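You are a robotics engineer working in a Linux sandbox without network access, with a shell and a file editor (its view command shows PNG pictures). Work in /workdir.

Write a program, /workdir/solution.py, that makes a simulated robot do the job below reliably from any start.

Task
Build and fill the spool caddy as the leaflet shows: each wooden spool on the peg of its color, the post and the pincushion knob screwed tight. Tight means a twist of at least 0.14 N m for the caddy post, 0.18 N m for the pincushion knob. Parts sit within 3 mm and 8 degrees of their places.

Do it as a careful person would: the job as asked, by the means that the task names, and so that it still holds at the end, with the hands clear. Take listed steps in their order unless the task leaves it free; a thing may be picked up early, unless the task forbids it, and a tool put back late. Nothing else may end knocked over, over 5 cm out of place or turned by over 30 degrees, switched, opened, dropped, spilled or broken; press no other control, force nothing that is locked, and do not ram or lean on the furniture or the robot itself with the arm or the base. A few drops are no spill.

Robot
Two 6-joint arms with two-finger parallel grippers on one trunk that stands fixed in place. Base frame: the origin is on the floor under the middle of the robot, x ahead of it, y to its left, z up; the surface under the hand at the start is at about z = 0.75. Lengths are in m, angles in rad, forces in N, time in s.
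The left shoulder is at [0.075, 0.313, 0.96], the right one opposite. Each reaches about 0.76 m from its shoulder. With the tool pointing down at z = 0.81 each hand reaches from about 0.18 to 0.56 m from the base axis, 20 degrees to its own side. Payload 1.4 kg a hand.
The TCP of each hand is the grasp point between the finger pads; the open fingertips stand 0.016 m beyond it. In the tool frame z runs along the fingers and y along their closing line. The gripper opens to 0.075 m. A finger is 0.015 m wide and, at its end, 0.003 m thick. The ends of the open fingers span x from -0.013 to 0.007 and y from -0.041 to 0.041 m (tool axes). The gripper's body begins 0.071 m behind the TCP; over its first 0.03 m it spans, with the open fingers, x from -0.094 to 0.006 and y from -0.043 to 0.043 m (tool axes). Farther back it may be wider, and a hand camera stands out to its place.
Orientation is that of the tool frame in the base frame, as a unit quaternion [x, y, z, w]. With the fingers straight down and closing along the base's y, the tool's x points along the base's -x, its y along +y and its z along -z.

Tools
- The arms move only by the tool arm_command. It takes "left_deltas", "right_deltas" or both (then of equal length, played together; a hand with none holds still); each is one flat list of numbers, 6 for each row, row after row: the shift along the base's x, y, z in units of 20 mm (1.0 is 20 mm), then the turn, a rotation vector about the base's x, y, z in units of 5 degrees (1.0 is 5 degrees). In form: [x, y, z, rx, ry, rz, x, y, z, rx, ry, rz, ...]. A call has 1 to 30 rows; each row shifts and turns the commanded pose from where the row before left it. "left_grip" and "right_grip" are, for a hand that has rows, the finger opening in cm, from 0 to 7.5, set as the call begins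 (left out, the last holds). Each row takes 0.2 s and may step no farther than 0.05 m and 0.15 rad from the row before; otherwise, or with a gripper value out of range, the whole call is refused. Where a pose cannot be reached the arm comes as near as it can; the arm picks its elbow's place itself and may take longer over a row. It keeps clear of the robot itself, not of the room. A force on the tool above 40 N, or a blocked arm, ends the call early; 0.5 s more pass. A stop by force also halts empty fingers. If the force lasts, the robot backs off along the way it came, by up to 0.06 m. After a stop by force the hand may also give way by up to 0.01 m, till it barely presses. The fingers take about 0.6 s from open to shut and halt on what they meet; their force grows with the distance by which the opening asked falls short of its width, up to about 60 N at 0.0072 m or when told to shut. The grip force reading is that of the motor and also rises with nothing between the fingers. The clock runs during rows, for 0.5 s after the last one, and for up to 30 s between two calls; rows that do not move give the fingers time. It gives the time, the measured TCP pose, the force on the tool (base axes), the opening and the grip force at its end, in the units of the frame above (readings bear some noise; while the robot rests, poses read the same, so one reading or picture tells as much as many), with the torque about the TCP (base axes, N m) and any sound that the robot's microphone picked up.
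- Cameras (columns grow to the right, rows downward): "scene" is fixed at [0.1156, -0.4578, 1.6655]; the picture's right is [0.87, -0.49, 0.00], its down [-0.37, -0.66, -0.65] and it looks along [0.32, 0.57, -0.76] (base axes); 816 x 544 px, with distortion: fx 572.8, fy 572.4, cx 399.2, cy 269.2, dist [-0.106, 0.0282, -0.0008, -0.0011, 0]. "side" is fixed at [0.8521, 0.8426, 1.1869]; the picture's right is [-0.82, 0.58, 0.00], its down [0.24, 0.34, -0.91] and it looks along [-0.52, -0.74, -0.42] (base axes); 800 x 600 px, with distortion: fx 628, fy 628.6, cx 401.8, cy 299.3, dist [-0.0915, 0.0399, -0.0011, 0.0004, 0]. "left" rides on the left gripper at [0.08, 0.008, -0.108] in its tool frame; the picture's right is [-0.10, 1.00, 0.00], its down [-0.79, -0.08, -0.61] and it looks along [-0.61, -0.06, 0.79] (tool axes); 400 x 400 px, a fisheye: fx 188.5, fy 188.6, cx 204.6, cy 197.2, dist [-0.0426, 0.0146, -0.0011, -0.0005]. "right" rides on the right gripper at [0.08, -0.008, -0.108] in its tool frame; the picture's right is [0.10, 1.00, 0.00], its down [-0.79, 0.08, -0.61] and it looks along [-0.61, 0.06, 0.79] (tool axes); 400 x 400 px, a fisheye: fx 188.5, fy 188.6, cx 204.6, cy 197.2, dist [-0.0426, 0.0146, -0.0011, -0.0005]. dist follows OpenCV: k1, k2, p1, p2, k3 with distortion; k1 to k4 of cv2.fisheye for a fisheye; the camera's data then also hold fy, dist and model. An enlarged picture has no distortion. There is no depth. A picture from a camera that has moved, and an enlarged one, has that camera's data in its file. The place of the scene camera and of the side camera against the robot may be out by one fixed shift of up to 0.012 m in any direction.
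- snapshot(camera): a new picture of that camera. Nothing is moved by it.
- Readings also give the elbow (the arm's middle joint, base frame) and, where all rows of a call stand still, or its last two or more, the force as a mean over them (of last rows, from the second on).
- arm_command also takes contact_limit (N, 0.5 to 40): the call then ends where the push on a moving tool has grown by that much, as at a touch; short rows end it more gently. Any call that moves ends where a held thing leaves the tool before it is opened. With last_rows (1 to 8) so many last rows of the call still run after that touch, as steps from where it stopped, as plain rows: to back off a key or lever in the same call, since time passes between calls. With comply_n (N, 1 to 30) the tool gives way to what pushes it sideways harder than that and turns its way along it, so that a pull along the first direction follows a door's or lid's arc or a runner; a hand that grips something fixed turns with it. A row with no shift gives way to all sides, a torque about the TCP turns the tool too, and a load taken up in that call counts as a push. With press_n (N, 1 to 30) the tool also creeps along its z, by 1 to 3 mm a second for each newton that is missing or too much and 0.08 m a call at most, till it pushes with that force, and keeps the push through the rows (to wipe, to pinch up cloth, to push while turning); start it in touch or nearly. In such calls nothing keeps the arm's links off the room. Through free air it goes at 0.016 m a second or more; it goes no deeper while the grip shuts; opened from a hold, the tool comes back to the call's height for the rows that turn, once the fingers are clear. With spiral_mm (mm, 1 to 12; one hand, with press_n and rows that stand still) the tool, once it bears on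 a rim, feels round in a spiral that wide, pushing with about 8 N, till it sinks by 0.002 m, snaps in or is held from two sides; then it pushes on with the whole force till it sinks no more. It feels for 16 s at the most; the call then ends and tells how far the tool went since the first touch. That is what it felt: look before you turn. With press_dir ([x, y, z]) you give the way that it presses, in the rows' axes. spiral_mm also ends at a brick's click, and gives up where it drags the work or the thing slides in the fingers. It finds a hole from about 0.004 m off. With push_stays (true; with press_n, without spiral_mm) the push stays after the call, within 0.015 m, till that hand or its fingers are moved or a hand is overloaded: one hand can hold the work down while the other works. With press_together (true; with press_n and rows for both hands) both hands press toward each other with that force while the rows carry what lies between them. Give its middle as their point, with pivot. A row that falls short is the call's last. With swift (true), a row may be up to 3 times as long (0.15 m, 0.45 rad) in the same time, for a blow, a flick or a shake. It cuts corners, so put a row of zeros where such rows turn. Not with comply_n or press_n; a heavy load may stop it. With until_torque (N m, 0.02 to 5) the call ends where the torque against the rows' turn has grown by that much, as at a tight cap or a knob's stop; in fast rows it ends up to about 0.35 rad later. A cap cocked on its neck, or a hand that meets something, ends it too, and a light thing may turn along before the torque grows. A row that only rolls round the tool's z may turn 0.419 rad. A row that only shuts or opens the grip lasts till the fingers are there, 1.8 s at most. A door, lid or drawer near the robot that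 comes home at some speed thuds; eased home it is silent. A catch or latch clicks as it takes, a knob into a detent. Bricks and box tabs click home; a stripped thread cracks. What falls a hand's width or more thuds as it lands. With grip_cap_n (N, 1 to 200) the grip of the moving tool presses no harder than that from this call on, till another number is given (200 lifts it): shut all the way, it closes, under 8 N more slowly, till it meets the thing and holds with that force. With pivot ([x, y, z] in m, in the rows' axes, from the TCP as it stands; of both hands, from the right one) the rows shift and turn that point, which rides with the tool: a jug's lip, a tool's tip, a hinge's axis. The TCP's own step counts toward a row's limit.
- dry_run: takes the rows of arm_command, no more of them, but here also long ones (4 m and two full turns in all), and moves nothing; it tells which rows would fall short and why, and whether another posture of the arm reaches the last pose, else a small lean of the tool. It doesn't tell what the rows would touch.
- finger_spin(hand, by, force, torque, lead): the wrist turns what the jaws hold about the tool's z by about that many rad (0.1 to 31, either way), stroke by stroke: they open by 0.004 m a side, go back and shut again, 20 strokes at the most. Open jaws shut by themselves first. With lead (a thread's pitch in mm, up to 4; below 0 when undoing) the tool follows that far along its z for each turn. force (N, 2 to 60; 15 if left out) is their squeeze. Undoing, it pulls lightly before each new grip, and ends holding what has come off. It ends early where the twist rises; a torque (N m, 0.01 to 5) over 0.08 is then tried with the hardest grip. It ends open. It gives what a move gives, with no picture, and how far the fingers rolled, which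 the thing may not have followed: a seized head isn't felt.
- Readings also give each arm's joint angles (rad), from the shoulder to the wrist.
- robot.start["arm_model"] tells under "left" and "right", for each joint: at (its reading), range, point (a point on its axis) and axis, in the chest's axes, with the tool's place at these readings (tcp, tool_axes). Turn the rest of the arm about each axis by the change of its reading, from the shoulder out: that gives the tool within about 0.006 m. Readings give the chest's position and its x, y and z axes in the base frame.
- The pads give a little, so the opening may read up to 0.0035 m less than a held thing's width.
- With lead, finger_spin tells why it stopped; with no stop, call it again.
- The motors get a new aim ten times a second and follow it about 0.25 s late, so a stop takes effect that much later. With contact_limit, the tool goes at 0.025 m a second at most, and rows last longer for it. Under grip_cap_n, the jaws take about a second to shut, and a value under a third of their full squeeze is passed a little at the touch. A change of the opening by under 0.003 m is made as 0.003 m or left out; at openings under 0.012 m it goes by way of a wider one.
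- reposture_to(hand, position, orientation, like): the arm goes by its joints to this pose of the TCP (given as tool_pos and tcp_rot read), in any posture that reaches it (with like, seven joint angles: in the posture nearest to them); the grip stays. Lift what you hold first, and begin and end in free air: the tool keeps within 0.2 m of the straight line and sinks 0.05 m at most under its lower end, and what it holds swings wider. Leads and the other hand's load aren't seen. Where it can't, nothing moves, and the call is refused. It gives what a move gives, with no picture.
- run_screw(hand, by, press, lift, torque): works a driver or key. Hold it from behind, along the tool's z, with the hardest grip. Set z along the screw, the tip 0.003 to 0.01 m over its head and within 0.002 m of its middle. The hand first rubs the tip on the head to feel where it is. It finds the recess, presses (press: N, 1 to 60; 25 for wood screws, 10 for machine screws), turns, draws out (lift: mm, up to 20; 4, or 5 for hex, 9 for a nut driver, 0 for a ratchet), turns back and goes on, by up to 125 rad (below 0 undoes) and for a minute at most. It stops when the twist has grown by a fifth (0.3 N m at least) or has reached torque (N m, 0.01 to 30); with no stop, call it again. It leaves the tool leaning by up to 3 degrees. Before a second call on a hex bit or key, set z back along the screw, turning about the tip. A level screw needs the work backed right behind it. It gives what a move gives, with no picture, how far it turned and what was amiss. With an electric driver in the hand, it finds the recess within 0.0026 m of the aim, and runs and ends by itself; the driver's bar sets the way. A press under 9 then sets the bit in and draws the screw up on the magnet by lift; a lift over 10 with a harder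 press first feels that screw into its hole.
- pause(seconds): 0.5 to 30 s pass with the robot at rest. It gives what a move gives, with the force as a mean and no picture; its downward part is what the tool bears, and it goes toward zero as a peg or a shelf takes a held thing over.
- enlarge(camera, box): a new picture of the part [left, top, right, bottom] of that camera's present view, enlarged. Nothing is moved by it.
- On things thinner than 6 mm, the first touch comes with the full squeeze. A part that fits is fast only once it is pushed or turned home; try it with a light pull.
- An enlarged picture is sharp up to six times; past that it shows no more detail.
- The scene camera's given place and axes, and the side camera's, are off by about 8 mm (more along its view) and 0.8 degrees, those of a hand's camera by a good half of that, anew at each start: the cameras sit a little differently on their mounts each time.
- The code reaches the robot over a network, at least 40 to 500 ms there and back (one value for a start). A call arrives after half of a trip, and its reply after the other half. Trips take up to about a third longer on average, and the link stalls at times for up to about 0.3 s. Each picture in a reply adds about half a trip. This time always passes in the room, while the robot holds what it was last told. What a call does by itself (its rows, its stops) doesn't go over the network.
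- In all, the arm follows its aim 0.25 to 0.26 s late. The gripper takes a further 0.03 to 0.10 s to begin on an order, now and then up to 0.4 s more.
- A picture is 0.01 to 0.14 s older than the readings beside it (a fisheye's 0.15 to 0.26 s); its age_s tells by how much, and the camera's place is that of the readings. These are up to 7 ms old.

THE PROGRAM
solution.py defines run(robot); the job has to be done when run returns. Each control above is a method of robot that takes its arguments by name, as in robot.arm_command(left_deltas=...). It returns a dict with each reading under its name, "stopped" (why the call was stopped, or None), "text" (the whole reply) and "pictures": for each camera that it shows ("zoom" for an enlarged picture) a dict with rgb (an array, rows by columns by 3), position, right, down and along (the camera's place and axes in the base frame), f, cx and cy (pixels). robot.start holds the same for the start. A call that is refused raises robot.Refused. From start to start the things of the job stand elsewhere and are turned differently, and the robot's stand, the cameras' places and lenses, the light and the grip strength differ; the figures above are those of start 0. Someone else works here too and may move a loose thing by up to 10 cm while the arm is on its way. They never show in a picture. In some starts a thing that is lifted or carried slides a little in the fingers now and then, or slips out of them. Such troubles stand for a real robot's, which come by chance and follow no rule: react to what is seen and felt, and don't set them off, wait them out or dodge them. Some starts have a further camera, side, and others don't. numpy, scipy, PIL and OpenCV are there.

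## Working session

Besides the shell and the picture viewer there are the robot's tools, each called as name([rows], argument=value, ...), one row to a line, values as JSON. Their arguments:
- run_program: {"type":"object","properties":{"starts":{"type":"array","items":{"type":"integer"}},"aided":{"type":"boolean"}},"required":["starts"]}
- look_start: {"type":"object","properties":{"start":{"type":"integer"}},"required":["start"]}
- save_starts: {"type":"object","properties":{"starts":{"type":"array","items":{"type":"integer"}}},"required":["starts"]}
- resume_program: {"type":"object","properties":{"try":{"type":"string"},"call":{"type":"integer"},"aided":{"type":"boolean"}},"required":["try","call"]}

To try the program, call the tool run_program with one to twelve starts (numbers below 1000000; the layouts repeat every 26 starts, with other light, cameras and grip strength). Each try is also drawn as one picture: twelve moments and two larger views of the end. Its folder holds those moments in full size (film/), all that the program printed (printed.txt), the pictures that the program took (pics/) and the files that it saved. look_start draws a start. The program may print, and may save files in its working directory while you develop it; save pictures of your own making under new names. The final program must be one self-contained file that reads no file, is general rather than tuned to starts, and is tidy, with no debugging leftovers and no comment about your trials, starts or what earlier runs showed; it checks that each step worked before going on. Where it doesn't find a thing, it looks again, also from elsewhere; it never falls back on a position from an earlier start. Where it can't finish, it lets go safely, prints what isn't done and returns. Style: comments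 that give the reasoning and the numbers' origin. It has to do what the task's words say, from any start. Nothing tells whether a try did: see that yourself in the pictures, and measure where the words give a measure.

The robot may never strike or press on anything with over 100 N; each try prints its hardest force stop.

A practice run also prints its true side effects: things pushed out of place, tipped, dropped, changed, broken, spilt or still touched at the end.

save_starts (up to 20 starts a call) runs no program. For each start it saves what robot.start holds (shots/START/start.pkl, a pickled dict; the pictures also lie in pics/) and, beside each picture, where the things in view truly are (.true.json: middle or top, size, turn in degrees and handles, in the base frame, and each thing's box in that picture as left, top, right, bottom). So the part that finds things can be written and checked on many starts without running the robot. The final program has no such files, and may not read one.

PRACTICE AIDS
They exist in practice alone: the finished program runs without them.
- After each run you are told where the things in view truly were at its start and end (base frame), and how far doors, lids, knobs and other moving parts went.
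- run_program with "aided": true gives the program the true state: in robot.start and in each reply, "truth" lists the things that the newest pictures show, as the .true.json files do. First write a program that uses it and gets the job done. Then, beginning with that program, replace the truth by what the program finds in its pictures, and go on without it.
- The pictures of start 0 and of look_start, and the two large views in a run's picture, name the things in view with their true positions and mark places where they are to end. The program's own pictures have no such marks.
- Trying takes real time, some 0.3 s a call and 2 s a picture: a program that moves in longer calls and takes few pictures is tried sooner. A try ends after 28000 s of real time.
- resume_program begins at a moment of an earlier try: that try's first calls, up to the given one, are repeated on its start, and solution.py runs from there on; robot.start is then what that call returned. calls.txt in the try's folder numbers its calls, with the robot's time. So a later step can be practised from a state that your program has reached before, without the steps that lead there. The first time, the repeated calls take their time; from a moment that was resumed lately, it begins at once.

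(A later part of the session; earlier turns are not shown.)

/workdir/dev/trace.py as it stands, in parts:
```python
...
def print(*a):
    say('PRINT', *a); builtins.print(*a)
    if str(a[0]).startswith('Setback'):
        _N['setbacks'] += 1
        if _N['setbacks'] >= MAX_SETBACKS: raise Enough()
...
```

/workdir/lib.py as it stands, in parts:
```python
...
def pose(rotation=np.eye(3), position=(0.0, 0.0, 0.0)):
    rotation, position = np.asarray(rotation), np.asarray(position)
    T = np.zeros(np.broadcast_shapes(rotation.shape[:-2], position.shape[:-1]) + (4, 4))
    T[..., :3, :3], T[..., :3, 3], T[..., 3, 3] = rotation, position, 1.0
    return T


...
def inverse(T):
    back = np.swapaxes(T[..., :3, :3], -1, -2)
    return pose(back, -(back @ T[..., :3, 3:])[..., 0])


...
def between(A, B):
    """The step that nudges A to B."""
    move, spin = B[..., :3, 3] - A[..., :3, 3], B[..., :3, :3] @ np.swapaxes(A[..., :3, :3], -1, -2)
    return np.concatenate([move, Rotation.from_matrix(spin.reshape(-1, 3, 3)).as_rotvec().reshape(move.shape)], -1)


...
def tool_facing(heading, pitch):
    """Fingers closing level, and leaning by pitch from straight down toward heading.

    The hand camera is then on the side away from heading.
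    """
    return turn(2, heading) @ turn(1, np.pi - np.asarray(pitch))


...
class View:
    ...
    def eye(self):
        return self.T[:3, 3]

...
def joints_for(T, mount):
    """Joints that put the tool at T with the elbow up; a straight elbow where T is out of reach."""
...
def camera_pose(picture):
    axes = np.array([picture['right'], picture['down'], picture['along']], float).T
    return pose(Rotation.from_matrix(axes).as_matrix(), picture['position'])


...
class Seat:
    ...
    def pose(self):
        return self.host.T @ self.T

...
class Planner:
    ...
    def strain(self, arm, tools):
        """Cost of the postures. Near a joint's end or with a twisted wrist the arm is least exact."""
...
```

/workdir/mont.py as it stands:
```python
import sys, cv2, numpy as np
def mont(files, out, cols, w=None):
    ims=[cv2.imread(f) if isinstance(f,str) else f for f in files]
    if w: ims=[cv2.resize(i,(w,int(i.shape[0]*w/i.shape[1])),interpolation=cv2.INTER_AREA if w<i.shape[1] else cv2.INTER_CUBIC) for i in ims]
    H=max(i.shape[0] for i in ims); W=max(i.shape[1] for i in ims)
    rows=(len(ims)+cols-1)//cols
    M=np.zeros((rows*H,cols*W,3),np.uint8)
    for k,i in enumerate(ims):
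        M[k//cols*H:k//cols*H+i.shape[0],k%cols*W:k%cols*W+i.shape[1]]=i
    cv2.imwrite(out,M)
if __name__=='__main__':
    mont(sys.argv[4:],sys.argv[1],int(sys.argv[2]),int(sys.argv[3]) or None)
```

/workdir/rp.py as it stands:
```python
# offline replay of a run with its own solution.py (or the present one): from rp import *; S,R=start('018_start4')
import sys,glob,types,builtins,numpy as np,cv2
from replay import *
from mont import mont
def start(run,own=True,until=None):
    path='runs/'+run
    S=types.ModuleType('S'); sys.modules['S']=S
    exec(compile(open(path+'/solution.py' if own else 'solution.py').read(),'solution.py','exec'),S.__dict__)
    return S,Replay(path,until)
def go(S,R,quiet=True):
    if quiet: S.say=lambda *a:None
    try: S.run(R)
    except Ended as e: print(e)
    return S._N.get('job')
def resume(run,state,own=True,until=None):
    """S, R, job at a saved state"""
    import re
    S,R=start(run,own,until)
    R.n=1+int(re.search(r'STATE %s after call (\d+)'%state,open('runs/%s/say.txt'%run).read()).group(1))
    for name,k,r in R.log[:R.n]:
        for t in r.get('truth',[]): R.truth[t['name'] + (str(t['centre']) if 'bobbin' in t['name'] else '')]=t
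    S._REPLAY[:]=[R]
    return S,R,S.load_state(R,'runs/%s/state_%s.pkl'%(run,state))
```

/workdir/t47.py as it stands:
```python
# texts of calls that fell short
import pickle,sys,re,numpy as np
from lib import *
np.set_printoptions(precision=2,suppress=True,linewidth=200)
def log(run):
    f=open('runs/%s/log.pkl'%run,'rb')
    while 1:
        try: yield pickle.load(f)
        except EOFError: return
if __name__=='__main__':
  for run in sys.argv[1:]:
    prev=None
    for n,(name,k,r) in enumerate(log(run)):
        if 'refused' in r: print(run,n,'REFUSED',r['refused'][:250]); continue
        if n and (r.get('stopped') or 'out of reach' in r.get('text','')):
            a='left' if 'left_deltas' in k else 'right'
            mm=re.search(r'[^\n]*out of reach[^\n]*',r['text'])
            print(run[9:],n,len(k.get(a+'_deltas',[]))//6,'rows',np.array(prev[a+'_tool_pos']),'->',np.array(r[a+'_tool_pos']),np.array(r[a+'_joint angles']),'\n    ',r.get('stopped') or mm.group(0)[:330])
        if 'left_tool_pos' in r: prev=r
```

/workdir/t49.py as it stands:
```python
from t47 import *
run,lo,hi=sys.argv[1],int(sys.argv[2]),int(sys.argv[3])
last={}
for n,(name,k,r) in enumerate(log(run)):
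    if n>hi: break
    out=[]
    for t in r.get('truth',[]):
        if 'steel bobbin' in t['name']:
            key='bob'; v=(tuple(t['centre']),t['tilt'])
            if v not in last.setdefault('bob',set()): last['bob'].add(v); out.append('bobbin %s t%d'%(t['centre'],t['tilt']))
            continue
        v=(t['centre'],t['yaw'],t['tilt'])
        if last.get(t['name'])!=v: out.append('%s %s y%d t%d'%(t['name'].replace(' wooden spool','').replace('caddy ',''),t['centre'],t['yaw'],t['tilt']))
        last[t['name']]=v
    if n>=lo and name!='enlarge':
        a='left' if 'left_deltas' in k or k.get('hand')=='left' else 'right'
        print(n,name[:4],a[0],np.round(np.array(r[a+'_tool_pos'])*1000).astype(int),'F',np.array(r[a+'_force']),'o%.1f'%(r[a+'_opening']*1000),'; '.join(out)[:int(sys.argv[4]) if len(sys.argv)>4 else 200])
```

View /workdir/runs/030_start10/film.png

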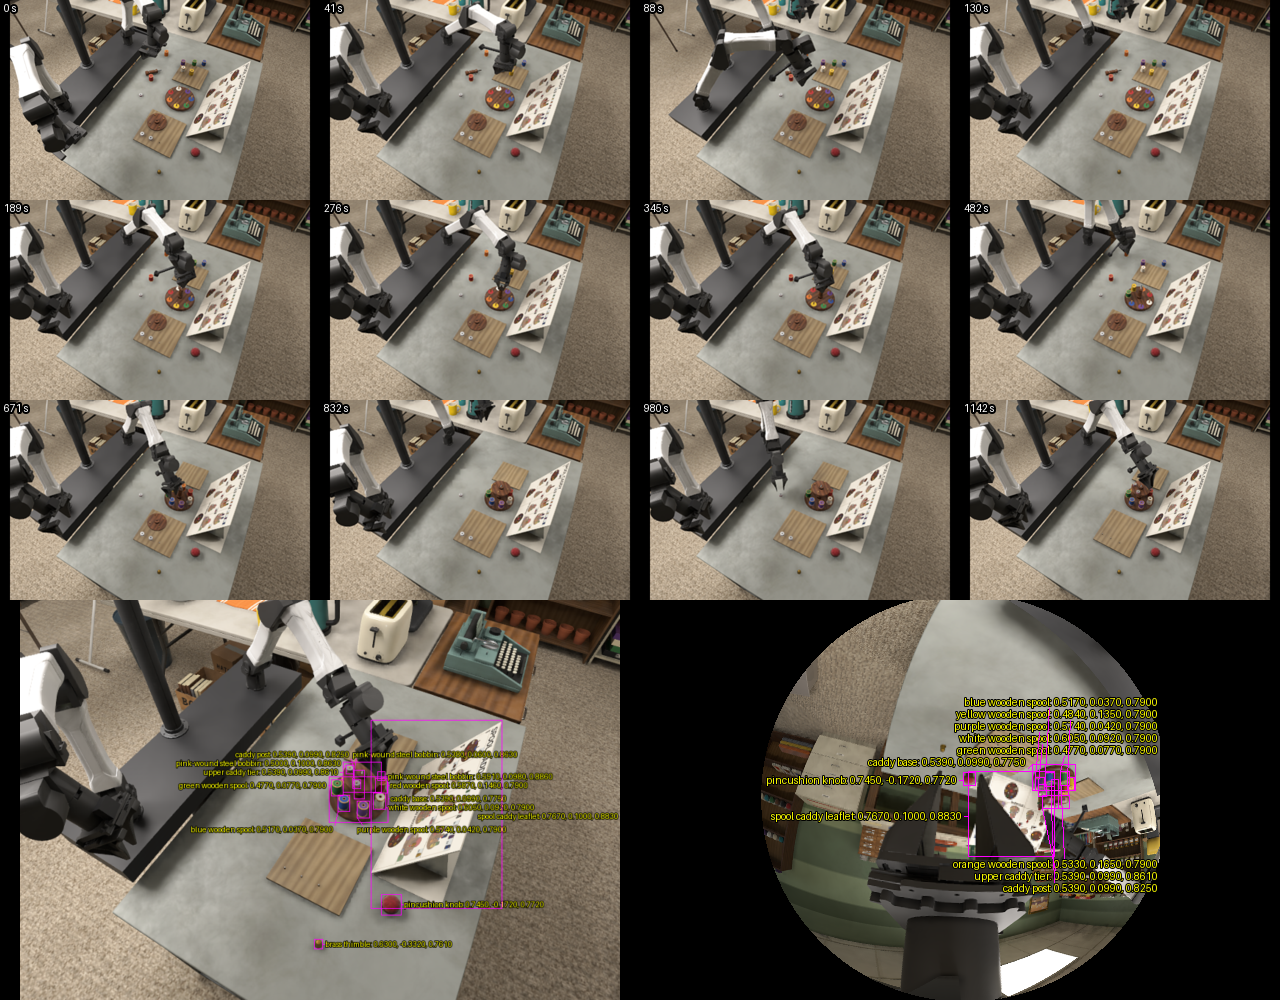

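```bash
cd /workdir; for r in runs/030_* runs/029_*; do echo -n "$r "; grep "overview base" $r/say.txt | tail -1 | cut -c1-100; done; for r in runs/030_* runs/029_* runs/027_*; do grep -A1 -H "plan knob" $r/say.txt | grep -v NONE | cut -c1-170 | head -2; done | grep -v "^--"
```

```text
runs/030_start0 [69 95] overview base [515.58  94.24] -100.53 true [[0.523, 0.092, 0.775], -101.0] leaflet [659.52  
runs/030_start10 [69 102] overview base [553.39 108.9 ] -97.29 true [[0.544, 0.101, 0.775], -98.0] leaflet [680.05 11
runs/030_start15 [80 128] overview base [521.86 114.67] -89.34 true [[0.517, 0.115, 0.775], -89.0] leaflet [670.31 11
runs/030_start38 [69 133] overview base [521.85 300.47] -44.36 true [[0.52, 0.293, 0.775], -45.0] leaflet [618.26 399
runs/030_start53 [64 97] overview base [523.  139.2] -94.61 true [[0.533, 0.143, 0.775], -94.0] leaflet [650.13 132.2
runs/030_start54 [64 98] overview base [543.07  95.39] -86.74 true [[0.548, 0.097, 0.775], -86.0] leaflet [657.74  95
runs/030_start56 [69 102] overview base [520.13  21.02] -91.19 true [[0.521, 0.018, 0.775], -92.0] leaflet [662.25  4
runs/030_start58 [65 108] overview base [522.51  90.3 ] -90.20 true [[0.525, 0.09, 0.775], -90.0] leaflet [660.51  89
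runs/030_start59 [64 122] overview base [518.06 181.32] -8.22 true [[0.522, 0.18, 0.775], -8.0] leaflet [655.36 202.0
runs/030_start61 [70 114] overview base [543.5  126.71] -96.88 true [[0.546, 0.125, 0.775], -97.0] leaflet [665.59 15
runs/030_start63 [69 99] overview base [526.64  37.51] -84.00 true [[0.527, 0.043, 0.775], -83.0] leaflet [663.98  27
runs/030_start65 [64 124] overview base [541.35 191.57] -89.72 true [[0.541, 0.189, 0.775], -90.0] leaflet [667.05 17
runs/029_start0 [69 92] overview base [515.6   94.27] -100.55 true [[0.523, 0.092, 0.775], -101.0] leaflet [659.65  
runs/029_start10 [69 100] overview base [553.31 108.87] -97.30 true [[0.544, 0.101, 0.775], -98.0] leaflet [680.   11
runs/029_start14 [69 123] overview base [536.37 -25.2 ] -85.23 true [[0.546, -0.03, 0.775], -86.0] leaflet [654.06  -
runs/029_start15 [64 107] overview base [521.71 114.68] -89.19 true [[0.517, 0.115, 0.775], -89.0] leaflet [670.05 11
runs/029_start3 [64 97] overview base [535.95  88.91] -82.53 true [[0.549, 0.089, 0.775], -83.0] leaflet [646.91  63
runs/029_start38 [69 132] overview base [522.04 300.4 ] -44.36 true [[0.52, 0.293, 0.775], -45.0] leaflet [618.41 399
runs/029_start39 [64 96] overview base [541.11 191.3 ] -89.70 true [[0.541, 0.189, 0.775], -90.0] leaflet [664.98 177
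runs/029_start4 [64 99] overview base [519.98  21.35] -91.11 true [[0.521, 0.018, 0.775], -92.0] leaflet [663.4   44
runs/029_start5 [65 111] overview base [551.94  75.42] -87.89 true [[0.55, 0.078, 0.775], -88.0] leaflet [665.01  88
runs/029_start7 [65 111] overview base [517.19 181.02] -8.07 true [[0.522, 0.18, 0.775], -8.0] leaflet [654.74 202.6
runs/029_start8 [64 108] overview base [553.62 138.82] -89.56 true [[0.552, 0.139, 0.775], -90.0] leaflet [671.52 11
runs/029_start9 [64 107] overview base [542.62 126.79] -96.82 true [[0.546, 0.125, 0.775], -97.0] leaflet [663.17 15
runs/030_start0/say.txt:[688 899] plan knob [ 596 -130  781] t0 right cost 0.04 seat pitch 40 open 60 q [ 0.29  0.88 -0.12  0.12  0.02  0.07] cpu 1.29
runs/030_start0/say.txt-[693 905]   hover [-0.78  0.18  0.  ] [ 596 -130  781] t0 ok
runs/030_start10/say.txt-[450 711] PRINT Setback: no hand can get at the pincushion knob.
runs/030_start15/say.txt:[684 1093] plan knob [ 710 -182  772] t0 right cost 0.14 seat pitch 45 open 60 q [ 0.19  1.16 -0.6   0.16 -0.    0.03] cpu 0.33
runs/030_start15/say.txt-[689 1106]   hover [0.73 0.52 0.  ] [ 710 -181  772] t0 ok
runs/030_start38/say.txt:[774 1564] plan knob [448 118 772] t0 left cost 0.05 seat pitch 40 open 60 q [-0.45  0.5   0.63 -0.25  0.   -0.07] cpu 2.62
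runs/030_start38/say.txt-[777 1575]   hover [0.31 0.85 0.  ] [449 119 772] t0 ok
runs/030_start53/say.txt:[444 711] plan knob [ 386 -210  772] t0 left cost 0.05 seat pitch 40 open 60 q [-0.98  1.02 -0.37  0.18 -0.06 -0.01] cpu 2.33
runs/030_start53/say.txt-[449 719]   hover [1.3  3.09 0.  ] [ 387 -207  772] t0 ok
runs/030_start54/say.txt-[611 954] PRINT Setback: no hand can get at the pincushion knob.
runs/030_start56/say.txt:[562 854] plan knob [ 769 -227  772] t0 right cost 2.89 stage [0.36 0.04] t0 pitch 58 open 60 q [ 0.1   1.39 -0.92  0.08  0.03 -0.06] cpu 23.13
runs/030_start56/say.txt-[565 884]   hover [-0.52 -0.05  0.  ] [ 768 -227  772] t0 ok
runs/030_start58/say.txt:[793 1212] plan knob [ 758 -219  772] t0 right cost 1.00 seat pitch 54 open 60 q [ 0.12  1.32 -0.82  0.06  0.02 -0.08] cpu 0.45
runs/030_start58/say.txt-[795 1219]   hover [0.88 0.02 0.  ] [ 759 -219  772] t0 ok
runs/030_start59/say.txt:[553 1048] plan knob [ 690 -148  772] t0 right cost 0.74 seat pitch 52 open 60 q [ 0.21  1.1  -0.37 -0.09  0.13 -0.15] cpu 0.54
runs/030_start59/say.txt-[558 1062]   hover [1.64 0.33 0.  ] [ 691 -148  772] t0 ok
runs/030_start61/say.txt:[711 1118] plan knob [ 727 -151  772] t0 right cost 0.49 seat pitch 52 open 60 q [ 0.23  1.3  -0.79  0.15 -0.06  0.06] cpu 0.48
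runs/030_start61/say.txt-[714 1131]   hover [ 0.3  -0.29  0.  ] [ 727 -151  772] t0 ok
runs/030_start63/say.txt:[489 726] plan knob [ 588 -365  772] t0 right cost 0.05 seat pitch 40 open 60 q [-0.1   0.77  0.13 -0.06 -0.04  0.05] cpu 0.84
runs/030_start63/say.txt-[495 733]   hover [ 0.05 -0.1   0.  ] [ 588 -365  772] t0 ok
runs/030_start65/say.txt:[453 880] plan knob [ 753 -108  772] t0 right cost 2.48 stage [0.4  0.28] t0 pitch 62 open 60 q [ 0.21  1.4  -0.9  -0.01  0.27 -0.12] cpu 16.06
runs/030_start65/say.txt-[456 909]   hover [-0.25 -0.58  0.  ] [ 752 -108  772] t0 ok
runs/029_start10/say.txt-[522 780] PRINT Setback: no hand can get at the pincushion knob.
runs/029_start10/say.txt-[530 788] PRINT Setback: no hand can get at the pincushion knob.
runs/029_start14/say.txt-[647 1232] PRINT Setback: no hand can get at the pincushion knob.
runs/029_start14/say.txt-[659 1243] PRINT Setback: no hand can get at the pincushion knob.
runs/029_start3/say.txt:[453 767] plan knob [ 364 -268  772] t0 left cost 0.13 seat pitch 45 open 60 q [-1.08  1.16 -0.6   0.17  0.01 -0.08] cpu 1.80
runs/029_start3/say.txt-[459 785]   hover [-0.42 -0.41  0.  ] [ 364 -269  772] t0 ok
runs/029_start38/say.txt:[606 1166] plan knob [448 119 772] t0 left cost 0.03 seat pitch 40 open 60 q [-0.45  0.5   0.64 -0.25  0.   -0.07] cpu 2.30
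runs/029_start38/say.txt-[609 1177]   hover [ 0.48 -0.48  0.  ] [449 119 772] t0 ok
runs/029_start39/say.txt:[546 744] plan knob [ 753 -108  772] t0 right cost 2.60 stage [0.4  0.28] t0 pitch 62 open 60 q [ 0.21  1.41 -0.92 -0.01  0.27 -0.12] cpu 10.54
runs/029_start39/say.txt-[549 766]   hover [-1.27 -0.11  0.  ] [ 752 -108  772] t0 ok
runs/029_start4/say.txt:[518 787] plan knob [ 769 -226  772] t0 right cost 3.84 seat pitch 58 open 60 q [ 0.1   1.39 -0.92  0.08  0.03 -0.05] cpu 0.09
runs/029_start4/say.txt-[521 794]   hover [-0.01 -0.85  0.  ] [ 769 -227  772] t0 ok
runs/029_start5/say.txt:[485 870] plan knob [ 566 -305  772] t0 right cost 0.12 seat pitch 45 open 60 q [-0.    0.71  0.32 -0.2  -0.    0.03] cpu 1.66
runs/029_start5/say.txt-[490 878]   hover [0.3  0.11 0.  ] [ 567 -305  772] t0 ok
runs/029_start7/say.txt:[461 777] plan knob [ 690 -148  772] t0 right cost 0.90 seat pitch 54 open 60 q [ 0.21  1.08 -0.32 -0.16  0.14 -0.14] cpu 0.29
runs/029_start7/say.txt-[466 789]   hover [-0.27 -0.59  0.  ] [ 689 -148  772] t0 ok
runs/029_start8/say.txt:[573 980] plan knob [ 354 -241  772] t0 left cost 0.05 seat pitch 40 open 60 q [-1.11  1.05 -0.47  0.24  0.06 -0.06] cpu 1.99
runs/029_start8/say.txt-[577 989]   hover [-0.13 -0.61  0.  ] [ 354 -242  772] t0 ok
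runs/029_start9/say.txt:[477 836] plan knob [ 726 -151  772] t0 right cost 0.44 seat pitch 52 open 60 q [ 0.23  1.29 -0.78  0.14 -0.06  0.06] cpu 0.23
runs/029_start9/say.txt-[480 850]   hover [-0.39  0.15  0.  ] [ 726 -151  772] t0 ok
runs/027_start1/say.txt:[613 899] plan knob [ 384 -205  772] t0 left cost 0.05 seat pitch 40 open 60 q [-0.97  1.01 -0.34  0.17 -0.06 -0.01] cpu 0.88
runs/027_start1/say.txt-[619 906]   hover [ 0.72 -1.35  0.  ] [ 385 -206  772] t0 ok
runs/027_start10/say.txt-[664 1131] PRINT Setback: no hand can get at the pincushion knob.
runs/027_start10/say.txt-[672 1140] PRINT Setback: no hand can get at the pincushion knob.
runs/027_start11/say.txt:[481 679] plan knob [ 588 -365  772] t0 right cost 0.04 seat pitch 40 open 60 q [-0.1   0.76  0.14 -0.06 -0.04  0.05] cpu 0.42
runs/027_start11/say.txt-[487 686]   hover [ 1.73 -0.42  0.  ] [ 589 -365  772] t0 ok
runs/027_start12/say.txt:[481 743] plan knob [447 120 772] t0 left cost 0.04 seat pitch 40 open 60 q [-0.45  0.5   0.64 -0.25  0.01 -0.07] cpu 1.18
runs/027_start12/say.txt-[484 751]   hover [ 1.2  -1.02  0.  ] [448 119 772] t0 ok
runs/027_start13/say.txt:[460 688] plan knob [ 753 -108  772] t0 right cost 2.64 seat pitch 60 open 60 q [ 0.21  1.38 -0.89  0.03  0.27 -0.13] cpu 0.05
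runs/027_start13/say.txt-[463 700]   hover [3.81 2.42 0.  ] [ 756 -106  772] t0 ok
runs/027_start14/say.txt-[995 1542] PRINT Setback: no hand can get at the pincushion knob.
runs/027_start14/say.txt:[1006 1554] plan knob [ 773 -297  772] t0 right cost 3.56 seat pitch 58 open 60 q [-0.01  1.4  -0.94  0.08 -0.01  0.03] cpu 0.05
runs/027_start2/say.txt:[440 654] plan knob [609 -62 781] t0 right cost 0.15 seat pitch 45 open 60 q [ 0.43  0.89 -0.12 -0.07 -0.06  0.04] cpu 0.42
runs/027_start2/say.txt-[446 666]   hover [-2.61 -0.37  0.  ] [607 -63 781] t0 ok
runs/027_start4/say.txt-[432 653] PRINT Setback: no hand can get at the pincushion knob.
runs/027_start4/say.txt:[440 661] plan knob [ 769 -226  772] t0 right cost 5.72 seat pitch 58 open 60 q [ 0.06  1.38 -0.91  0.1   0.21 -0.17] cpu 0.29
runs/027_start6/say.txt:[520 843] plan knob [ 758 -217  772] t0 right cost 0.59 seat pitch 55 open 60 q [ 0.09  1.32 -0.81  0.06  0.19 -0.2 ] cpu 0.11
runs/027_start6/say.txt-[522 850]   hover [-0.27 -1.41  0.  ] [ 758 -218  772] t0 ok
runs/027_start7/say.txt:[496 805] plan knob [ 689 -148  772] t0 right cost 0.48 seat pitch 55 open 60 q [ 0.21  1.07 -0.28 -0.21  0.14 -0.14] cpu 0.17
runs/027_start7/say.txt-[501 817]   hover [1.82 0.53 0.  ] [ 691 -147  772] t0 ok
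```

```bash
cd /workdir; cat t48.py; cat replay.py | head -60; python3 t49.py 030_start10 456 476 120; python3 t48.py 030_start10 460 | tail -12;  python3 t48.py 030_start10 537 | tail -12
```

```text
from t47 import *
import sys
run,N=sys.argv[1],int(sys.argv[2])
prev=None
for n,(name,k,r) in enumerate(log(run)):
    if n==0:
        print({a:[(round(j['at'],2),np.round(j['range'],2).tolist()) for j in r['arm_model'][a]['joints']] if 'joints' in r['arm_model'][a] else r['arm_model'][a].keys() for a in ['left']})
    if n==N:
        a='left' if 'left_deltas' in k else 'right'; m=np.array([0.06,0.3*(1 if a=='left' else -1),0.96])
        T=pose(Rotation.from_quat(prev[a+'_tcp_rot']).as_matrix(),prev[a+'_tool_pos'])
        print('start',joints_for(T,m),np.array(prev[a+'_joint angles']))
        for i,row in enumerate(np.array(k[a+'_deltas']).reshape(-1,6)):
            T=nudged(T,row*np.repeat([0.02,5*DEG],3)); print(i+1,T[:3,3],joints_for(T,m))
        T=pose(Rotation.from_quat(r[a+'_tcp_rot']).as_matrix(),r[a+'_tool_pos'])
        print('end',joints_for(T,m),np.array(r[a+'_joint angles']))
        print(r['text'][:900]); break
    if 'left_tool_pos' in r: prev=r
import pickle, cv2, numpy as np
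def load(path):
    out=[]
    with open(path+'/log.pkl','rb') as f:
        while True:
            try: out.append(pickle.load(f))
            except Exception: break
    return out
def unpack(r):
    r=dict(r); r['pictures']={c:{**p,'rgb':cv2.imdecode(p['rgb'],1)} for c,p in r.get('pictures',{}).items()}; return r
class Ended(BaseException): pass
class Replay:
    offline=True
    class Refused(Exception): pass
    def __init__(s,path,until=None):
        s.log=load(path); s.start=unpack(s.log[0][2]); s.n=1; s.until=until or len(s.log); s.truth={t['name'] + (str(t['centre']) if 'bobbin' in t['name'] else ''):t for t in s.start.get('truth',[])}; s.clock=0
    def __getattr__(s,name):
        if name.startswith('__'): raise AttributeError(name)
        def f(**k):
            if s.n>=s.until: raise Ended('end of log at %d'%s.n)
            n,kk,r=s.log[s.n]
            if n!=name: raise Ended('call %d: log has %s, program calls %s'%(s.n,n,name))
            s.n+=1
            if 'refused' in r: raise s.Refused(r['refused'])
            for t in r.get('truth',[]): s.truth[t['name'] + (str(t['centre']) if 'bobbin' in t['name'] else '')]=t
            s.clock=r.get('clock',s.clock)
            return unpack(r)
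        return f
459 arm_ r [ 744 -174  816] F [2.3 1.7 2.3] o59.4 
462 arm_ r [ 742 -175  873] F [ 5.5  1.4 -2.2] o59.4 
463 arm_ r [ 271 -400 1031] F [ 1.   2.5 -3.9] o59.4 
471 arm_ r [ 743 -176  811] F [-0.7  1.   2.9] o59.4 
474 arm_ r [ 744 -176  871] F [12.7  2.3 -1. ] o59.4 
475 arm_ r [ 268 -400 1033] F [ 0.4  2.9 -4.5] o59.4 
{'left': dict_keys(['at', 'range', 'point', 'axis', 'slides', 'tcp', 'tool_axes'])}
start [ 0.19  1.35 -1.02  0.3  -0.04 -0.05] [ 0.2   1.35  0.    0.56  0.3   1.61 -0.04]
{'left': dict_keys(['at', 'range', 'point', 'axis', 'slides', 'tcp', 'tool_axes'])}
start [ 0.19  1.37 -1.03  0.25 -0.05 -0.05] [ 0.19  1.38  0.    0.53  0.25  1.62 -0.05]Traceback (most recent call last):
  File "/workdir/t48.py", line 12, in <module>
    for i,row in enumerate(np.array(k[a+'_deltas']).reshape(-1,6)):
                                    ~^^^^^^^^^^^^^
KeyError: 'right_deltas'
Traceback (most recent call last):
  File "/workdir/t48.py", line 12, in <module>
    for i,row in enumerate(np.array(k[a+'_deltas']).reshape(-1,6)):
                                    ~^^^^^^^^^^^^^
KeyError: 'right_deltas'
```

```bash
cd /workdir; python3 t48.py 030_start10 459 | tail -32 | cut -c1-300; cat > t65.py <<'E'
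from t47 import *
import sys
L=log('030_start10')
m=np.array([0.06,-0.3,0.96])
from rp import *
S,R=start('030_start10'); 
cam_read=None
np.set_printoptions(precision=4,suppress=True)
for n,(name,k,r) in enumerate(L):
    if n==0:
        T=pose(Rotation.from_quat(r['right_tcp_rot']).as_matrix(),r['right_tool_pos']); cam_read=inverse(T)@camera_pose(r['pictures']['right'])
    if any(a<=n<=a+3 for a in (459,471,483,509,535,561,587)):
        if 'right_tool_pos' in r:
            T=pose(Rotation.from_quat(r['right_tcp_rot']).as_matrix(),r['right_tool_pos']); print(n,name,r['clock'],T[:3,3],joints_for(T,m),r['right_force'])
        for c,p in r.get('pictures',{}).items():
            if c=='zoom' and k['camera']=='right': print(n,'   zoom',np.array(p['position']),p.get('age_s'),joints_for(camera_pose(p)@inverse(cam_read),m))
E
python3 t65.py
```

```text
20 [ 0.74 -0.16  0.83] [ 0.22  1.35 -1.05  0.33 -0.09 -0.01]
21 [ 0.74 -0.16  0.83] [ 0.22  1.35 -1.05  0.33 -0.09 -0.01]
22 [ 0.75 -0.17  0.83] [ 0.2   1.35 -1.05  0.32 -0.07 -0.03]
23 [ 0.75 -0.17  0.83] [ 0.2   1.35 -1.05  0.32 -0.07 -0.03]
24 [ 0.74 -0.18  0.81] [ 0.2   1.36 -1.01  0.31 -0.06 -0.04]
25 [ 0.74 -0.18  0.8 ] [ 0.19  1.36 -1.    0.3  -0.05 -0.05]
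26 [ 0.74 -0.18  0.79] [ 0.19  1.37 -1.    0.29 -0.04 -0.05]
27 [ 0.74 -0.18  0.79] [ 0.19  1.37 -1.    0.29 -0.04 -0.05]
28 [ 0.74 -0.18  0.79] [ 0.19  1.37 -1.    0.29 -0.04 -0.05]
end [ 0.19  1.35 -1.02  0.3  -0.04 -0.05] [ 0.2   1.35  0.    0.56  0.3   1.61 -0.04]
clock: 736.0
left_tool_pos: [0.2739, 0.4037, 1.0405]
left_tcp_rot: [0.218, 0.945, -0.054, 0.238]
left_force: [3.1, 0.2, 2.3]
left_mean force: [3.21, 0.57, 2.19]
left_moment: [0.1, 0.03, 0.07]
left_opening: 0.0365
left_finger_force: 0.1
left_joint angles: [-0.599, -0.26, 0.0, 1.815, 1.326, 1.148, -0.995]
left_elbow: [0.0199, 0.2731, 1.2149]
right_tool_pos: [0.744, -0.174, 0.8162]
right_tcp_rot: [-0.098, 0.888, 0.016, 0.45]
right_force: [2.3, 1.7, 2.3]
right_mean force: [1.24, 0.93, 2.31]
right_moment: [-0.01, 0.11, -0.11]
right_opening: 0.0594
right_finger_force: 0.0
right_joint angles: [0.195, 1.349, 0.0, 0.555, 0.304, 1.613, -0.045]
right_elbow: [0.3319, -0.2458, 1.0181]
right joints allow a turn about the tool's z of: [2.094, -1.92]
chest position: [-0.0, -0.0, 0.96]
chest axes: [[1.0, 0.0, 0.0], [0.0, 1.0, 0.0], [0.0, 0.0, 1.0]]
459 arm_command 736.0 [ 0.744  -0.174   0.8162] [ 0.1944  1.3496 -1.0162  0.3043 -0.0394 -0.0452] [2.3, 1.7, 2.3]
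460    zoom [ 0.612  -0.2069  0.815 ] 0.223 [ 0.1952  1.3519 -1.0141  0.3073 -0.0424 -0.043 ]
462 arm_command 739.0 [ 0.7422 -0.175   0.8732] [ 0.1946  1.2501 -1.027   0.3918 -0.0419 -0.0529] [5.5, 1.4, -2.2]
471 arm_command 759.5 [ 0.7429 -0.1757  0.8114] [ 0.1931  1.3479 -0.9967  0.291  -0.0426 -0.0456] [-0.7, 1.0, 2.9]
472    zoom [ 0.612  -0.2078  0.8125] 0.223 [ 0.1937  1.3504 -1.001   0.2942 -0.0439 -0.0428]
474 arm_command 762.6 [ 0.7443 -0.1756  0.8708] [ 0.1932  1.2709 -1.0578  0.3997 -0.0427 -0.0503] [12.7, 2.3, -1.0]
483 arm_command 782.5 [ 0.7411 -0.176   0.8115] [ 0.1942  1.3362 -0.9765  0.2872 -0.046  -0.0481] [1.3, 2.2, 3.8]
484    zoom [ 0.6108 -0.2083  0.814 ] 0.225 [ 0.1945  1.3405 -0.9869  0.2932 -0.0466 -0.0471]
486 arm_command 785.5 [ 0.7443 -0.1748  0.8804] [ 0.1941  1.2549 -1.0577  0.4067 -0.042  -0.0497] [12.8, 3.2, -0.6]
509 arm_command 823.2 [ 0.749  -0.1739  0.8092] [ 0.1944  1.3631 -0.9959  0.2413 -0.0429 -0.0518] [-0.2, 0.6, 3.1]
510    zoom [ 0.6186 -0.2067  0.8066] 0.224 [ 0.195   1.3663 -1.0045  0.2472 -0.0446 -0.0498]
512 arm_command 826.2 [ 0.7518 -0.174   0.8718] [ 0.1929  1.2883 -1.0713  0.3589 -0.0399 -0.0524] [13.1, 3.4, -0.8]
535 arm_command 867.9 [ 0.7536 -0.1743  0.8163] [ 0.193   1.3741 -1.034   0.2502 -0.0451 -0.0491] [3.1, 0.4, 2.8]
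536    zoom [ 0.6218 -0.2065  0.8096] 0.213 [ 0.1938  1.3787 -1.04    0.2593 -0.0472 -0.0465]
538 arm_command 871.0 [ 0.7513 -0.1745  0.8703] [ 0.1934  1.2938 -1.0802  0.3678 -0.0447 -0.0516] [12.4, 3.1, -2.6]
561 arm_command 911.9 [ 0.7514 -0.1738  0.8123] [ 0.1948  1.3711 -1.0182  0.2466 -0.0471 -0.0499] [2.3, 1.1, 3.6]
562    zoom [ 0.6194 -0.2067  0.8065] 0.234 [ 0.1946  1.3722 -1.0157  0.2505 -0.048  -0.0477]
564 arm_command 914.9 [ 0.7521 -0.1738  0.878 ] [ 0.194   1.2804 -1.0754  0.3647 -0.0448 -0.0497] [10.7, 2.9, -0.7]
587 arm_command 955.3 [ 0.7498 -0.1742  0.809 ] [ 0.1934  1.3714 -1.0119  0.2486 -0.0421 -0.048 ] [2.2, 1.6, 2.4]
588    zoom [ 0.6185 -0.2067  0.8046] 0.23 [ 0.194   1.3717 -1.0079  0.247  -0.0436 -0.0457]
590 arm_command 958.2 [ 0.7511 -0.1741  0.8688] [ 0.1934  1.2888 -1.0635  0.3552 -0.042  -0.0526] [12.3, 3.1, -1.5]
```

```bash
cd /workdir; cat pics.py; python3 pics.py 030_start10 460-461 472-473 510-511 536-537 562-563
```

```text
# montage of logged pictures: pics.py run call call ...
import sys,cv2,numpy as np
from replay import *
from mont import mont
import glob
L=load('runs/'+sys.argv[1]); ims=[]
for a in sys.argv[2:]:
    for n in (range(int(a.split('-')[0]),int(a.split('-')[1])+1) if '-' in a else [int(a)]):
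        if n<len(L) and L[n][0]=='enlarge':
            im=np.ascontiguousarray(unpack(L[n][2])['pictures']['zoom']['rgb'][...,::-1]); cv2.putText(im,'%d %s'%(n,L[n][1]['camera']),(3,22),0,0.8,(0,255,255),2); ims.append(im)
mont(ims,'v/pics.png',min(len(ims),4),min(400,1400//min(len(ims),4)))
```

View /workdir/v/pics.png

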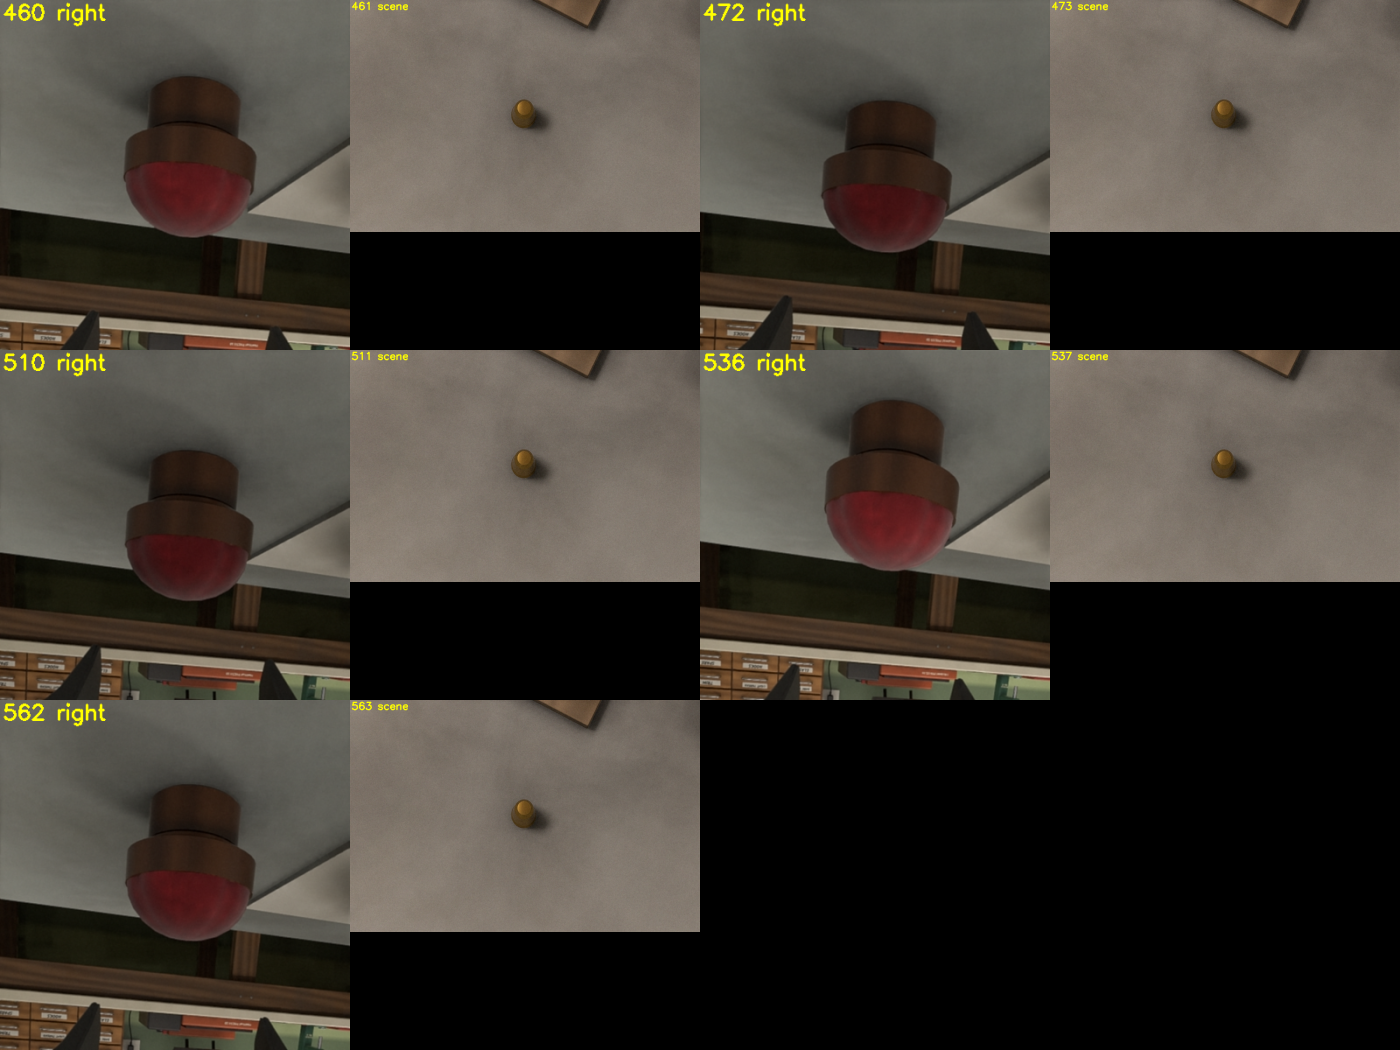

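```bash
cd /workdir; cat > t66.py <<'E'
from rp import *
import sys
np.set_printoptions(precision=1,suppress=True,linewidth=200)
for run in sys.argv[1:]:
    S,R,job=resume(run,'survey')
    for arm in job.rig.arms:
        own=S.inverse(S.pose(position=arm.mount))@arm.askew@S.pose(position=arm.mount)
        # reach at pitch 60, pad 24 high
        d=np.arange(0.66,0.78,0.001); h=0.15*-arm.side
        pts=arm.mount*[1,1,0]+d[:,None]*[np.cos(h),np.sin(h),0]+[0,0,0.774]
        tools=S.pose(position=pts)@S.tool_facing(h,60*S.DEG)@S.inverse(S.PAD)
        ok=job.planner.strain(arm,tools)<np.inf
        print(run,arm.name,'shift',own[:3,3]*1000,'rot',S.between(np.eye(4),own)[3:]*1000,'off',arm.offset*1000,'sag',arm.sag*1000,'R60 %.3f'%d[ok].max())
E
OMP_NUM_THREADS=1 python3 t66.py 030_start{0,10,15,38,53,54,56,58,59,61,63,65} 029_start{14,3,5,8} 2>&1 | grep -v "^call\|^end"
```

```text
030_start0 left shift [ 6.69 -0.49 -4.  ] rot [  1.32 -17.08  -0.01] off [  2.7   14.69 -13.93  84.65  23.36 -42.87] sag [ 0.    0.58  0.93  4.85 12.72  0.01] R60 0.728
030_start0 right shift [-6.34  0.57 -0.9 ] rot [  0.6  -16.63  -0.01] off [   3.84    5.77   -4.16  -11.65   21.59 -103.55] sag [ 0.    0.82  1.03  5.3  10.55  0.  ] R60 0.717
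030_start10 left shift [ 7.96  2.29 -0.14] rot [  0.83 -14.26  -0.01] off [ 8.41  2.82 -0.98 -2.4   7.46 28.02] sag [ 0.    0.67  1.12  4.62  9.35 -0.  ] R60 0.728
030_start10 right shift [-11.75  -2.2   -4.63] rot [ 4.6  -7.9  -0.05] off [  2.83  -4.6  -25.45 -74.63  22.52  55.38] sag [ 0.    1.19  0.56  5.59  7.93 -0.  ] R60 0.712
030_start15 left shift [-18.72  -0.9    1.15] rot [ 6.92 -3.52 -0.07] off [-10.13  -4.85  -7.84 -96.85  31.75 -21.23] sag [ 0.    0.88  0.87  3.59  8.41 -0.01] R60 0.705
030_start15 right shift [15.29  1.08 -2.11] rot [  0.91 -10.38  -0.01] off [ -4.05   3.77  -3.08  49.88  -1.31 -21.1 ] sag [0.   0.68 1.34 5.43 9.15 0.  ] R60 0.728
030_start38 left shift [-1.54 -1.05 -0.5 ] rot [ -1.28 -21.33   0.01] off [ -4.32   6.57   1.07 -22.62  58.56 -16.33] sag [ 0.    0.88  1.36  5.17  9.2  -0.  ] R60 0.721
030_start38 right shift [ 1.12  0.9  -1.34] rot [ -1.71 -19.99   0.02] off [  1.7   10.08  -3.58 -32.7   27.17 -18.89] sag [ 0.    0.61  1.17  4.94 11.61 -0.  ] R60 0.724
030_start53 left shift [-2.9  -4.19 -1.93] rot [  0.65 -10.09  -0.01] off [-8.75 -0.16 -7.71 34.15 14.54 53.1 ] sag [0.   0.69 1.07 4.87 8.17 0.  ] R60 0.721
030_start53 right shift [ 5.12  4.05 -7.59] rot [  8.29 -18.1   -0.08] off [  1.63   9.01 -22.34 105.62 -51.97 -40.28] sag [0.   1.17 0.42 5.81 7.42 0.01] R60 0.728
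030_start54 left shift [-6.9   0.5  -0.41] rot [  0.74 -16.48  -0.01] off [-2.9   6.53 -8.14 -9.38 -3.8   3.24] sag [ 0.    0.7   1.06  4.43  7.74 -0.  ] R60 0.716
030_start54 right shift [ 9.02 -0.49 -6.37] rot [ -2.8  -21.1    0.03] off [ -7.88  13.9  -12.73  82.63  10.3   21.56] sag [ 0.    0.66  0.25  4.84 10.65  0.01] R60 0.728
030_start56 left shift [-0.59  2.74 -1.14] rot [  2.34 -23.21  -0.02] off [  4.17  10.75  -1.57   2.68   2.29 -44.44] sag [ 0.    0.64  1.36  5.41  8.32 -0.  ] R60 0.722
030_start56 right shift [ 0.88 -2.55 -1.93] rot [ -3.23 -19.83   0.03] off [-7.22  5.75 -2.34 -3.76 46.3  18.53] sag [ 0.    0.78  1.37  4.63 11.39  0.  ] R60 0.723
030_start58 left shift [-6.71  1.95 -0.  ] rot [ -1.25 -11.28   0.01] off [ -1.63   3.32  -8.95 -14.32  -2.64   9.61] sag [ 0.    0.69  1.16  4.51  9.78 -0.  ] R60 0.716
030_start58 right shift [ 8.54 -2.43 -4.58] rot [ -1.23 -16.76   0.01] off [-11.6    7.88 -13.69  63.11  34.37  42.9 ] sag [0.   0.84 1.3  5.96 9.24 0.  ] R60 0.728
030_start59 left shift [-3.02  0.94 -1.91] rot [ -0.72 -15.97   0.01] off [ -5.1    0.96  -1.96   1.56  25.57 -36.63] sag [0.   0.63 1.34 4.8  9.44 0.  ] R60 0.720
030_start59 right shift [ 2.05 -0.22 -1.94] rot [ -0.72 -11.33   0.01] off [  6.1    3.45  -6.47  30.01 -20.98  64.75] sag [0.   0.48 0.99 4.65 8.76 0.  ] R60 0.725
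030_start61 left shift [ 1.57  0.99 -2.29] rot [ -0.64 -21.78   0.01] off [ 0.69  6.64  0.57 16.75 -0.19  3.99] sag [0.   0.75 1.09 4.23 7.4  0.  ] R60 0.724
030_start61 right shift [-1.75 -1.43 -1.3 ] rot [ 0.74 -9.66 -0.01] off [ -1.02  -2.22  -2.09  -3.9   20.5  -20.04] sag [ 0.    0.68  1.02  4.57 12.13 -0.  ] R60 0.721
030_start63 left shift [-3.46  1.03 -1.05] rot [  5.3  -14.1   -0.05] off [  6.8    3.19  -6.55 -21.35 -53.39  19.1 ] sag [ 0.    0.84  1.02  4.6  10.63 -0.  ] R60 0.719
030_start63 right shift [ 3.2  -1.08 -2.08] rot [  0.98 -20.71  -0.01] off [-7.25  9.63 -3.11 24.11 -6.78 -4.1 ] sag [ 0.    0.61  1.39  4.62 11.03  0.  ] R60 0.726
030_start65 left shift [-2.17 -0.44 -1.13] rot [ -0.17 -17.71   0.  ] off [-5.2   6.65 -4.63 -6.81 28.69 -3.56] sag [ 0.    0.71  1.15  4.63  9.49 -0.  ] R60 0.721
030_start65 right shift [ 1.6   0.62 -1.39] rot [-2.37 -6.46  0.02] off [  0.31   5.28 -14.29  12.89   6.48 -25.33] sag [0.   0.43 0.92 5.06 9.55 0.  ] R60 0.725
029_start14 left shift [ 7.59 -0.79 -5.77] rot [ 1.26 -7.18 -0.01] off [  5.28  -1.18 -15.55 101.24  33.88 -37.97] sag [ 0.    1.11  0.86  5.34  8.4  -0.  ] R60 0.728
029_start14 right shift [-6.16  1.12 -2.1 ] rot [  0.33 -17.08  -0.  ] off [  8.19   5.09  -9.45  11.72   5.02 -30.24] sag [ 0.    0.78  1.16  4.76 10.72  0.  ] R60 0.717
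029_start3 left shift [-1.08  0.48 -3.32] rot [  0.43 -18.93  -0.  ] off [-6.79  4.65 -6.78 52.26  4.03 43.52] sag [ 0.    0.74  1.12  4.92 10.73  0.  ] R60 0.722
029_start3 right shift [ 3.22 -0.38 -4.55] rot [  4.45 -18.23  -0.04] off [  4.31   2.19  -2.41  74.88 -15.75  22.98] sag [0.   0.86 0.63 4.66 9.75 0.  ] R60 0.726
029_start5 left shift [ 7.2   1.8  -1.96] rot [  3.71 -14.79  -0.04] off [ 14.2    5.02  -5.46  21.35 -43.34 -59.1 ] sag [ 0.    0.76  1.18  4.7  10.79  0.  ] R60 0.728
029_start5 right shift [-7.24 -1.23 -0.28] rot [ -2.22 -11.57   0.02] off [ -3.2    0.77  -1.65 -42.74   8.76 -31.52] sag [ 0.    0.69  0.91  4.19 11.34  0.  ] R60 0.715
029_start8 left shift [ 8.14  1.34 -1.6 ] rot [  6.36 -21.02  -0.06] off [ 14.71   9.06   1.24  22.22 -44.68   8.32] sag [0.   0.71 1.1  3.96 8.14 0.  ] R60 0.728
029_start8 right shift [-11.36  -1.92  -0.36] rot [ 3.13 -9.44 -0.03] off [ -5.2   -1.81  -4.12 -59.69  21.51 -34.5 ] sag [0.   0.84 1.09 4.57 9.24 0.  ] R60 0.711
```

```bash
cd /workdir; cat t47.py | head -20; cat > t67.py <<'E'
from t47 import *
import sys,glob,pickle
rows=[]
for run in sorted(glob.glob('runs/02[6-9]_*')+glob.glob('runs/030_*')):
    run=run[5:]; cam={}; last={}
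    for n,(name,k,r) in enumerate(log(run)):
        if n==0:
            if 'left' not in r.get('pictures',{}) : break
            for a in('left','right'):
                T=pose(Rotation.from_quat(r[a+'_tcp_rot']).as_matrix(),r[a+'_tool_pos']); cam[a]=inverse(T)@camera_pose(r['pictures'][a])
        if 'left_tool_pos' in r:
            last={a:joints_for(pose(Rotation.from_quat(r[a+'_tcp_rot']).as_matrix(),r[a+'_tool_pos']),np.array([.06,.3*s,.96])) for a,s in(('left',1),('right',-1)) if a+'_deltas' in k}
        elif name=='enlarge' and k['camera'] in last:
            a=k['camera']; q=joints_for(camera_pose(r['pictures']['zoom'])@inverse(cam[a]),np.array([.06,.3*(1 if a=='left' else -1),.96]))
            rows.append((run,n,a,q,q-last.pop(a)))
pickle.dump(rows,open('hunt.pkl','wb'))
q3=np.array([r[3][2] for r in rows]); d=np.array([r[4] for r in rows])
for lo in np.arange(-1.3,-0.5,0.04):
    m=(q3>=lo)&(q3<lo+.04)
    if m.any(): print('%.2f'%lo,m.sum(),(np.sqrt((d[m]**2).mean(0))*1000).round(1),(np.abs(d[m]).max(0)*1000).round(1))
E
OMP_NUM_THREADS=1 python3 t67.py
```

```text
# texts of calls that fell short
import pickle,sys,re,numpy as np
from lib import *
np.set_printoptions(precision=2,suppress=True,linewidth=200)
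def log(run):
    f=open('runs/%s/log.pkl'%run,'rb')
    while 1:
        try: yield pickle.load(f)
        except EOFError: return
if __name__=='__main__':
  for run in sys.argv[1:]:
    prev=None
    for n,(name,k,r) in enumerate(log(run)):
        if 'refused' in r: print(run,n,'REFUSED',r['refused'][:250]); continue
        if n and (r.get('stopped') or 'out of reach' in r.get('text','')):
            a='left' if 'left_deltas' in k else 'right'
            mm=re.search(r'[^\n]*out of reach[^\n]*',r['text'])
            print(run[9:],n,len(k.get(a+'_deltas',[]))//6,'rows',np.array(prev[a+'_tool_pos']),'->',np.array(r[a+'_tool_pos']),np.array(r[a+'_joint angles']),'\n    ',r.get('stopped') or mm.group(0)[:330])
        if 'left_tool_pos' in r: prev=r
-1.06 4 [ 1.3  6.1 11.4  9.8  1.7  2.5] [ 1.9  9.5 19.7 13.7  2.1  4.2]
-1.02 18 [0.7 4.  8.9 5.7 1.5 1.9] [ 1.4  7.7 17.6 12.4  3.   3.5]
-0.98 43 [ 0.7  4.9 10.1  6.3  1.6  1.7] [ 1.7 10.8 23.4 18.   4.6  4. ]
-0.94 71 [ 0.7  5.3 11.   7.7  1.5  2.6] [ 1.8 11.9 24.8 23.8  3.7 16.7]
-0.90 102 [0.8 3.5 7.2 4.8 1.5 1.6] [ 2.8 10.8 23.1 17.8  5.4  4.3]
-0.86 91 [0.7 3.8 8.  5.2 1.8 1.9] [ 1.9  9.5 20.8 14.4  4.5  6.2]
-0.82 103 [0.9 4.3 9.5 6.7 1.7 1.9] [ 3.4  8.8 20.5 16.3  5.2  5.9]
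-0.78 119 [0.9 3.4 7.3 5.1 1.5 1.7] [ 3.1  8.9 20.8 14.6  4.6  5. ]
-0.74 114 [1.  3.1 5.9 4.3 1.9 2.3] [ 2.7 12.2 14.5 11.5  5.8  9.2]
-0.70 108 [1.  3.2 6.6 5.2 1.9 2.4] [ 2.3  8.5 18.8 16.4  4.9  6.5]
-0.66 155 [0.8 2.7 5.6 7.3 2.5 4.7] [ 2.1  8.  18.  27.1  8.3 13.4]
-0.62 137 [0.9 2.5 5.1 6.9 2.3 5. ] [ 3.   5.9 13.  23.8  5.9 14. ]
-0.58 150 [1.1 2.4 4.8 5.7 2.3 5.6] [ 3.1  6.7 11.9 20.8  8.  17.6]
-0.54 202 [1.1 2.4 5.  5.9 2.4 6.8] [ 2.9  7.7 15.  24.9  6.5 16.8]
```

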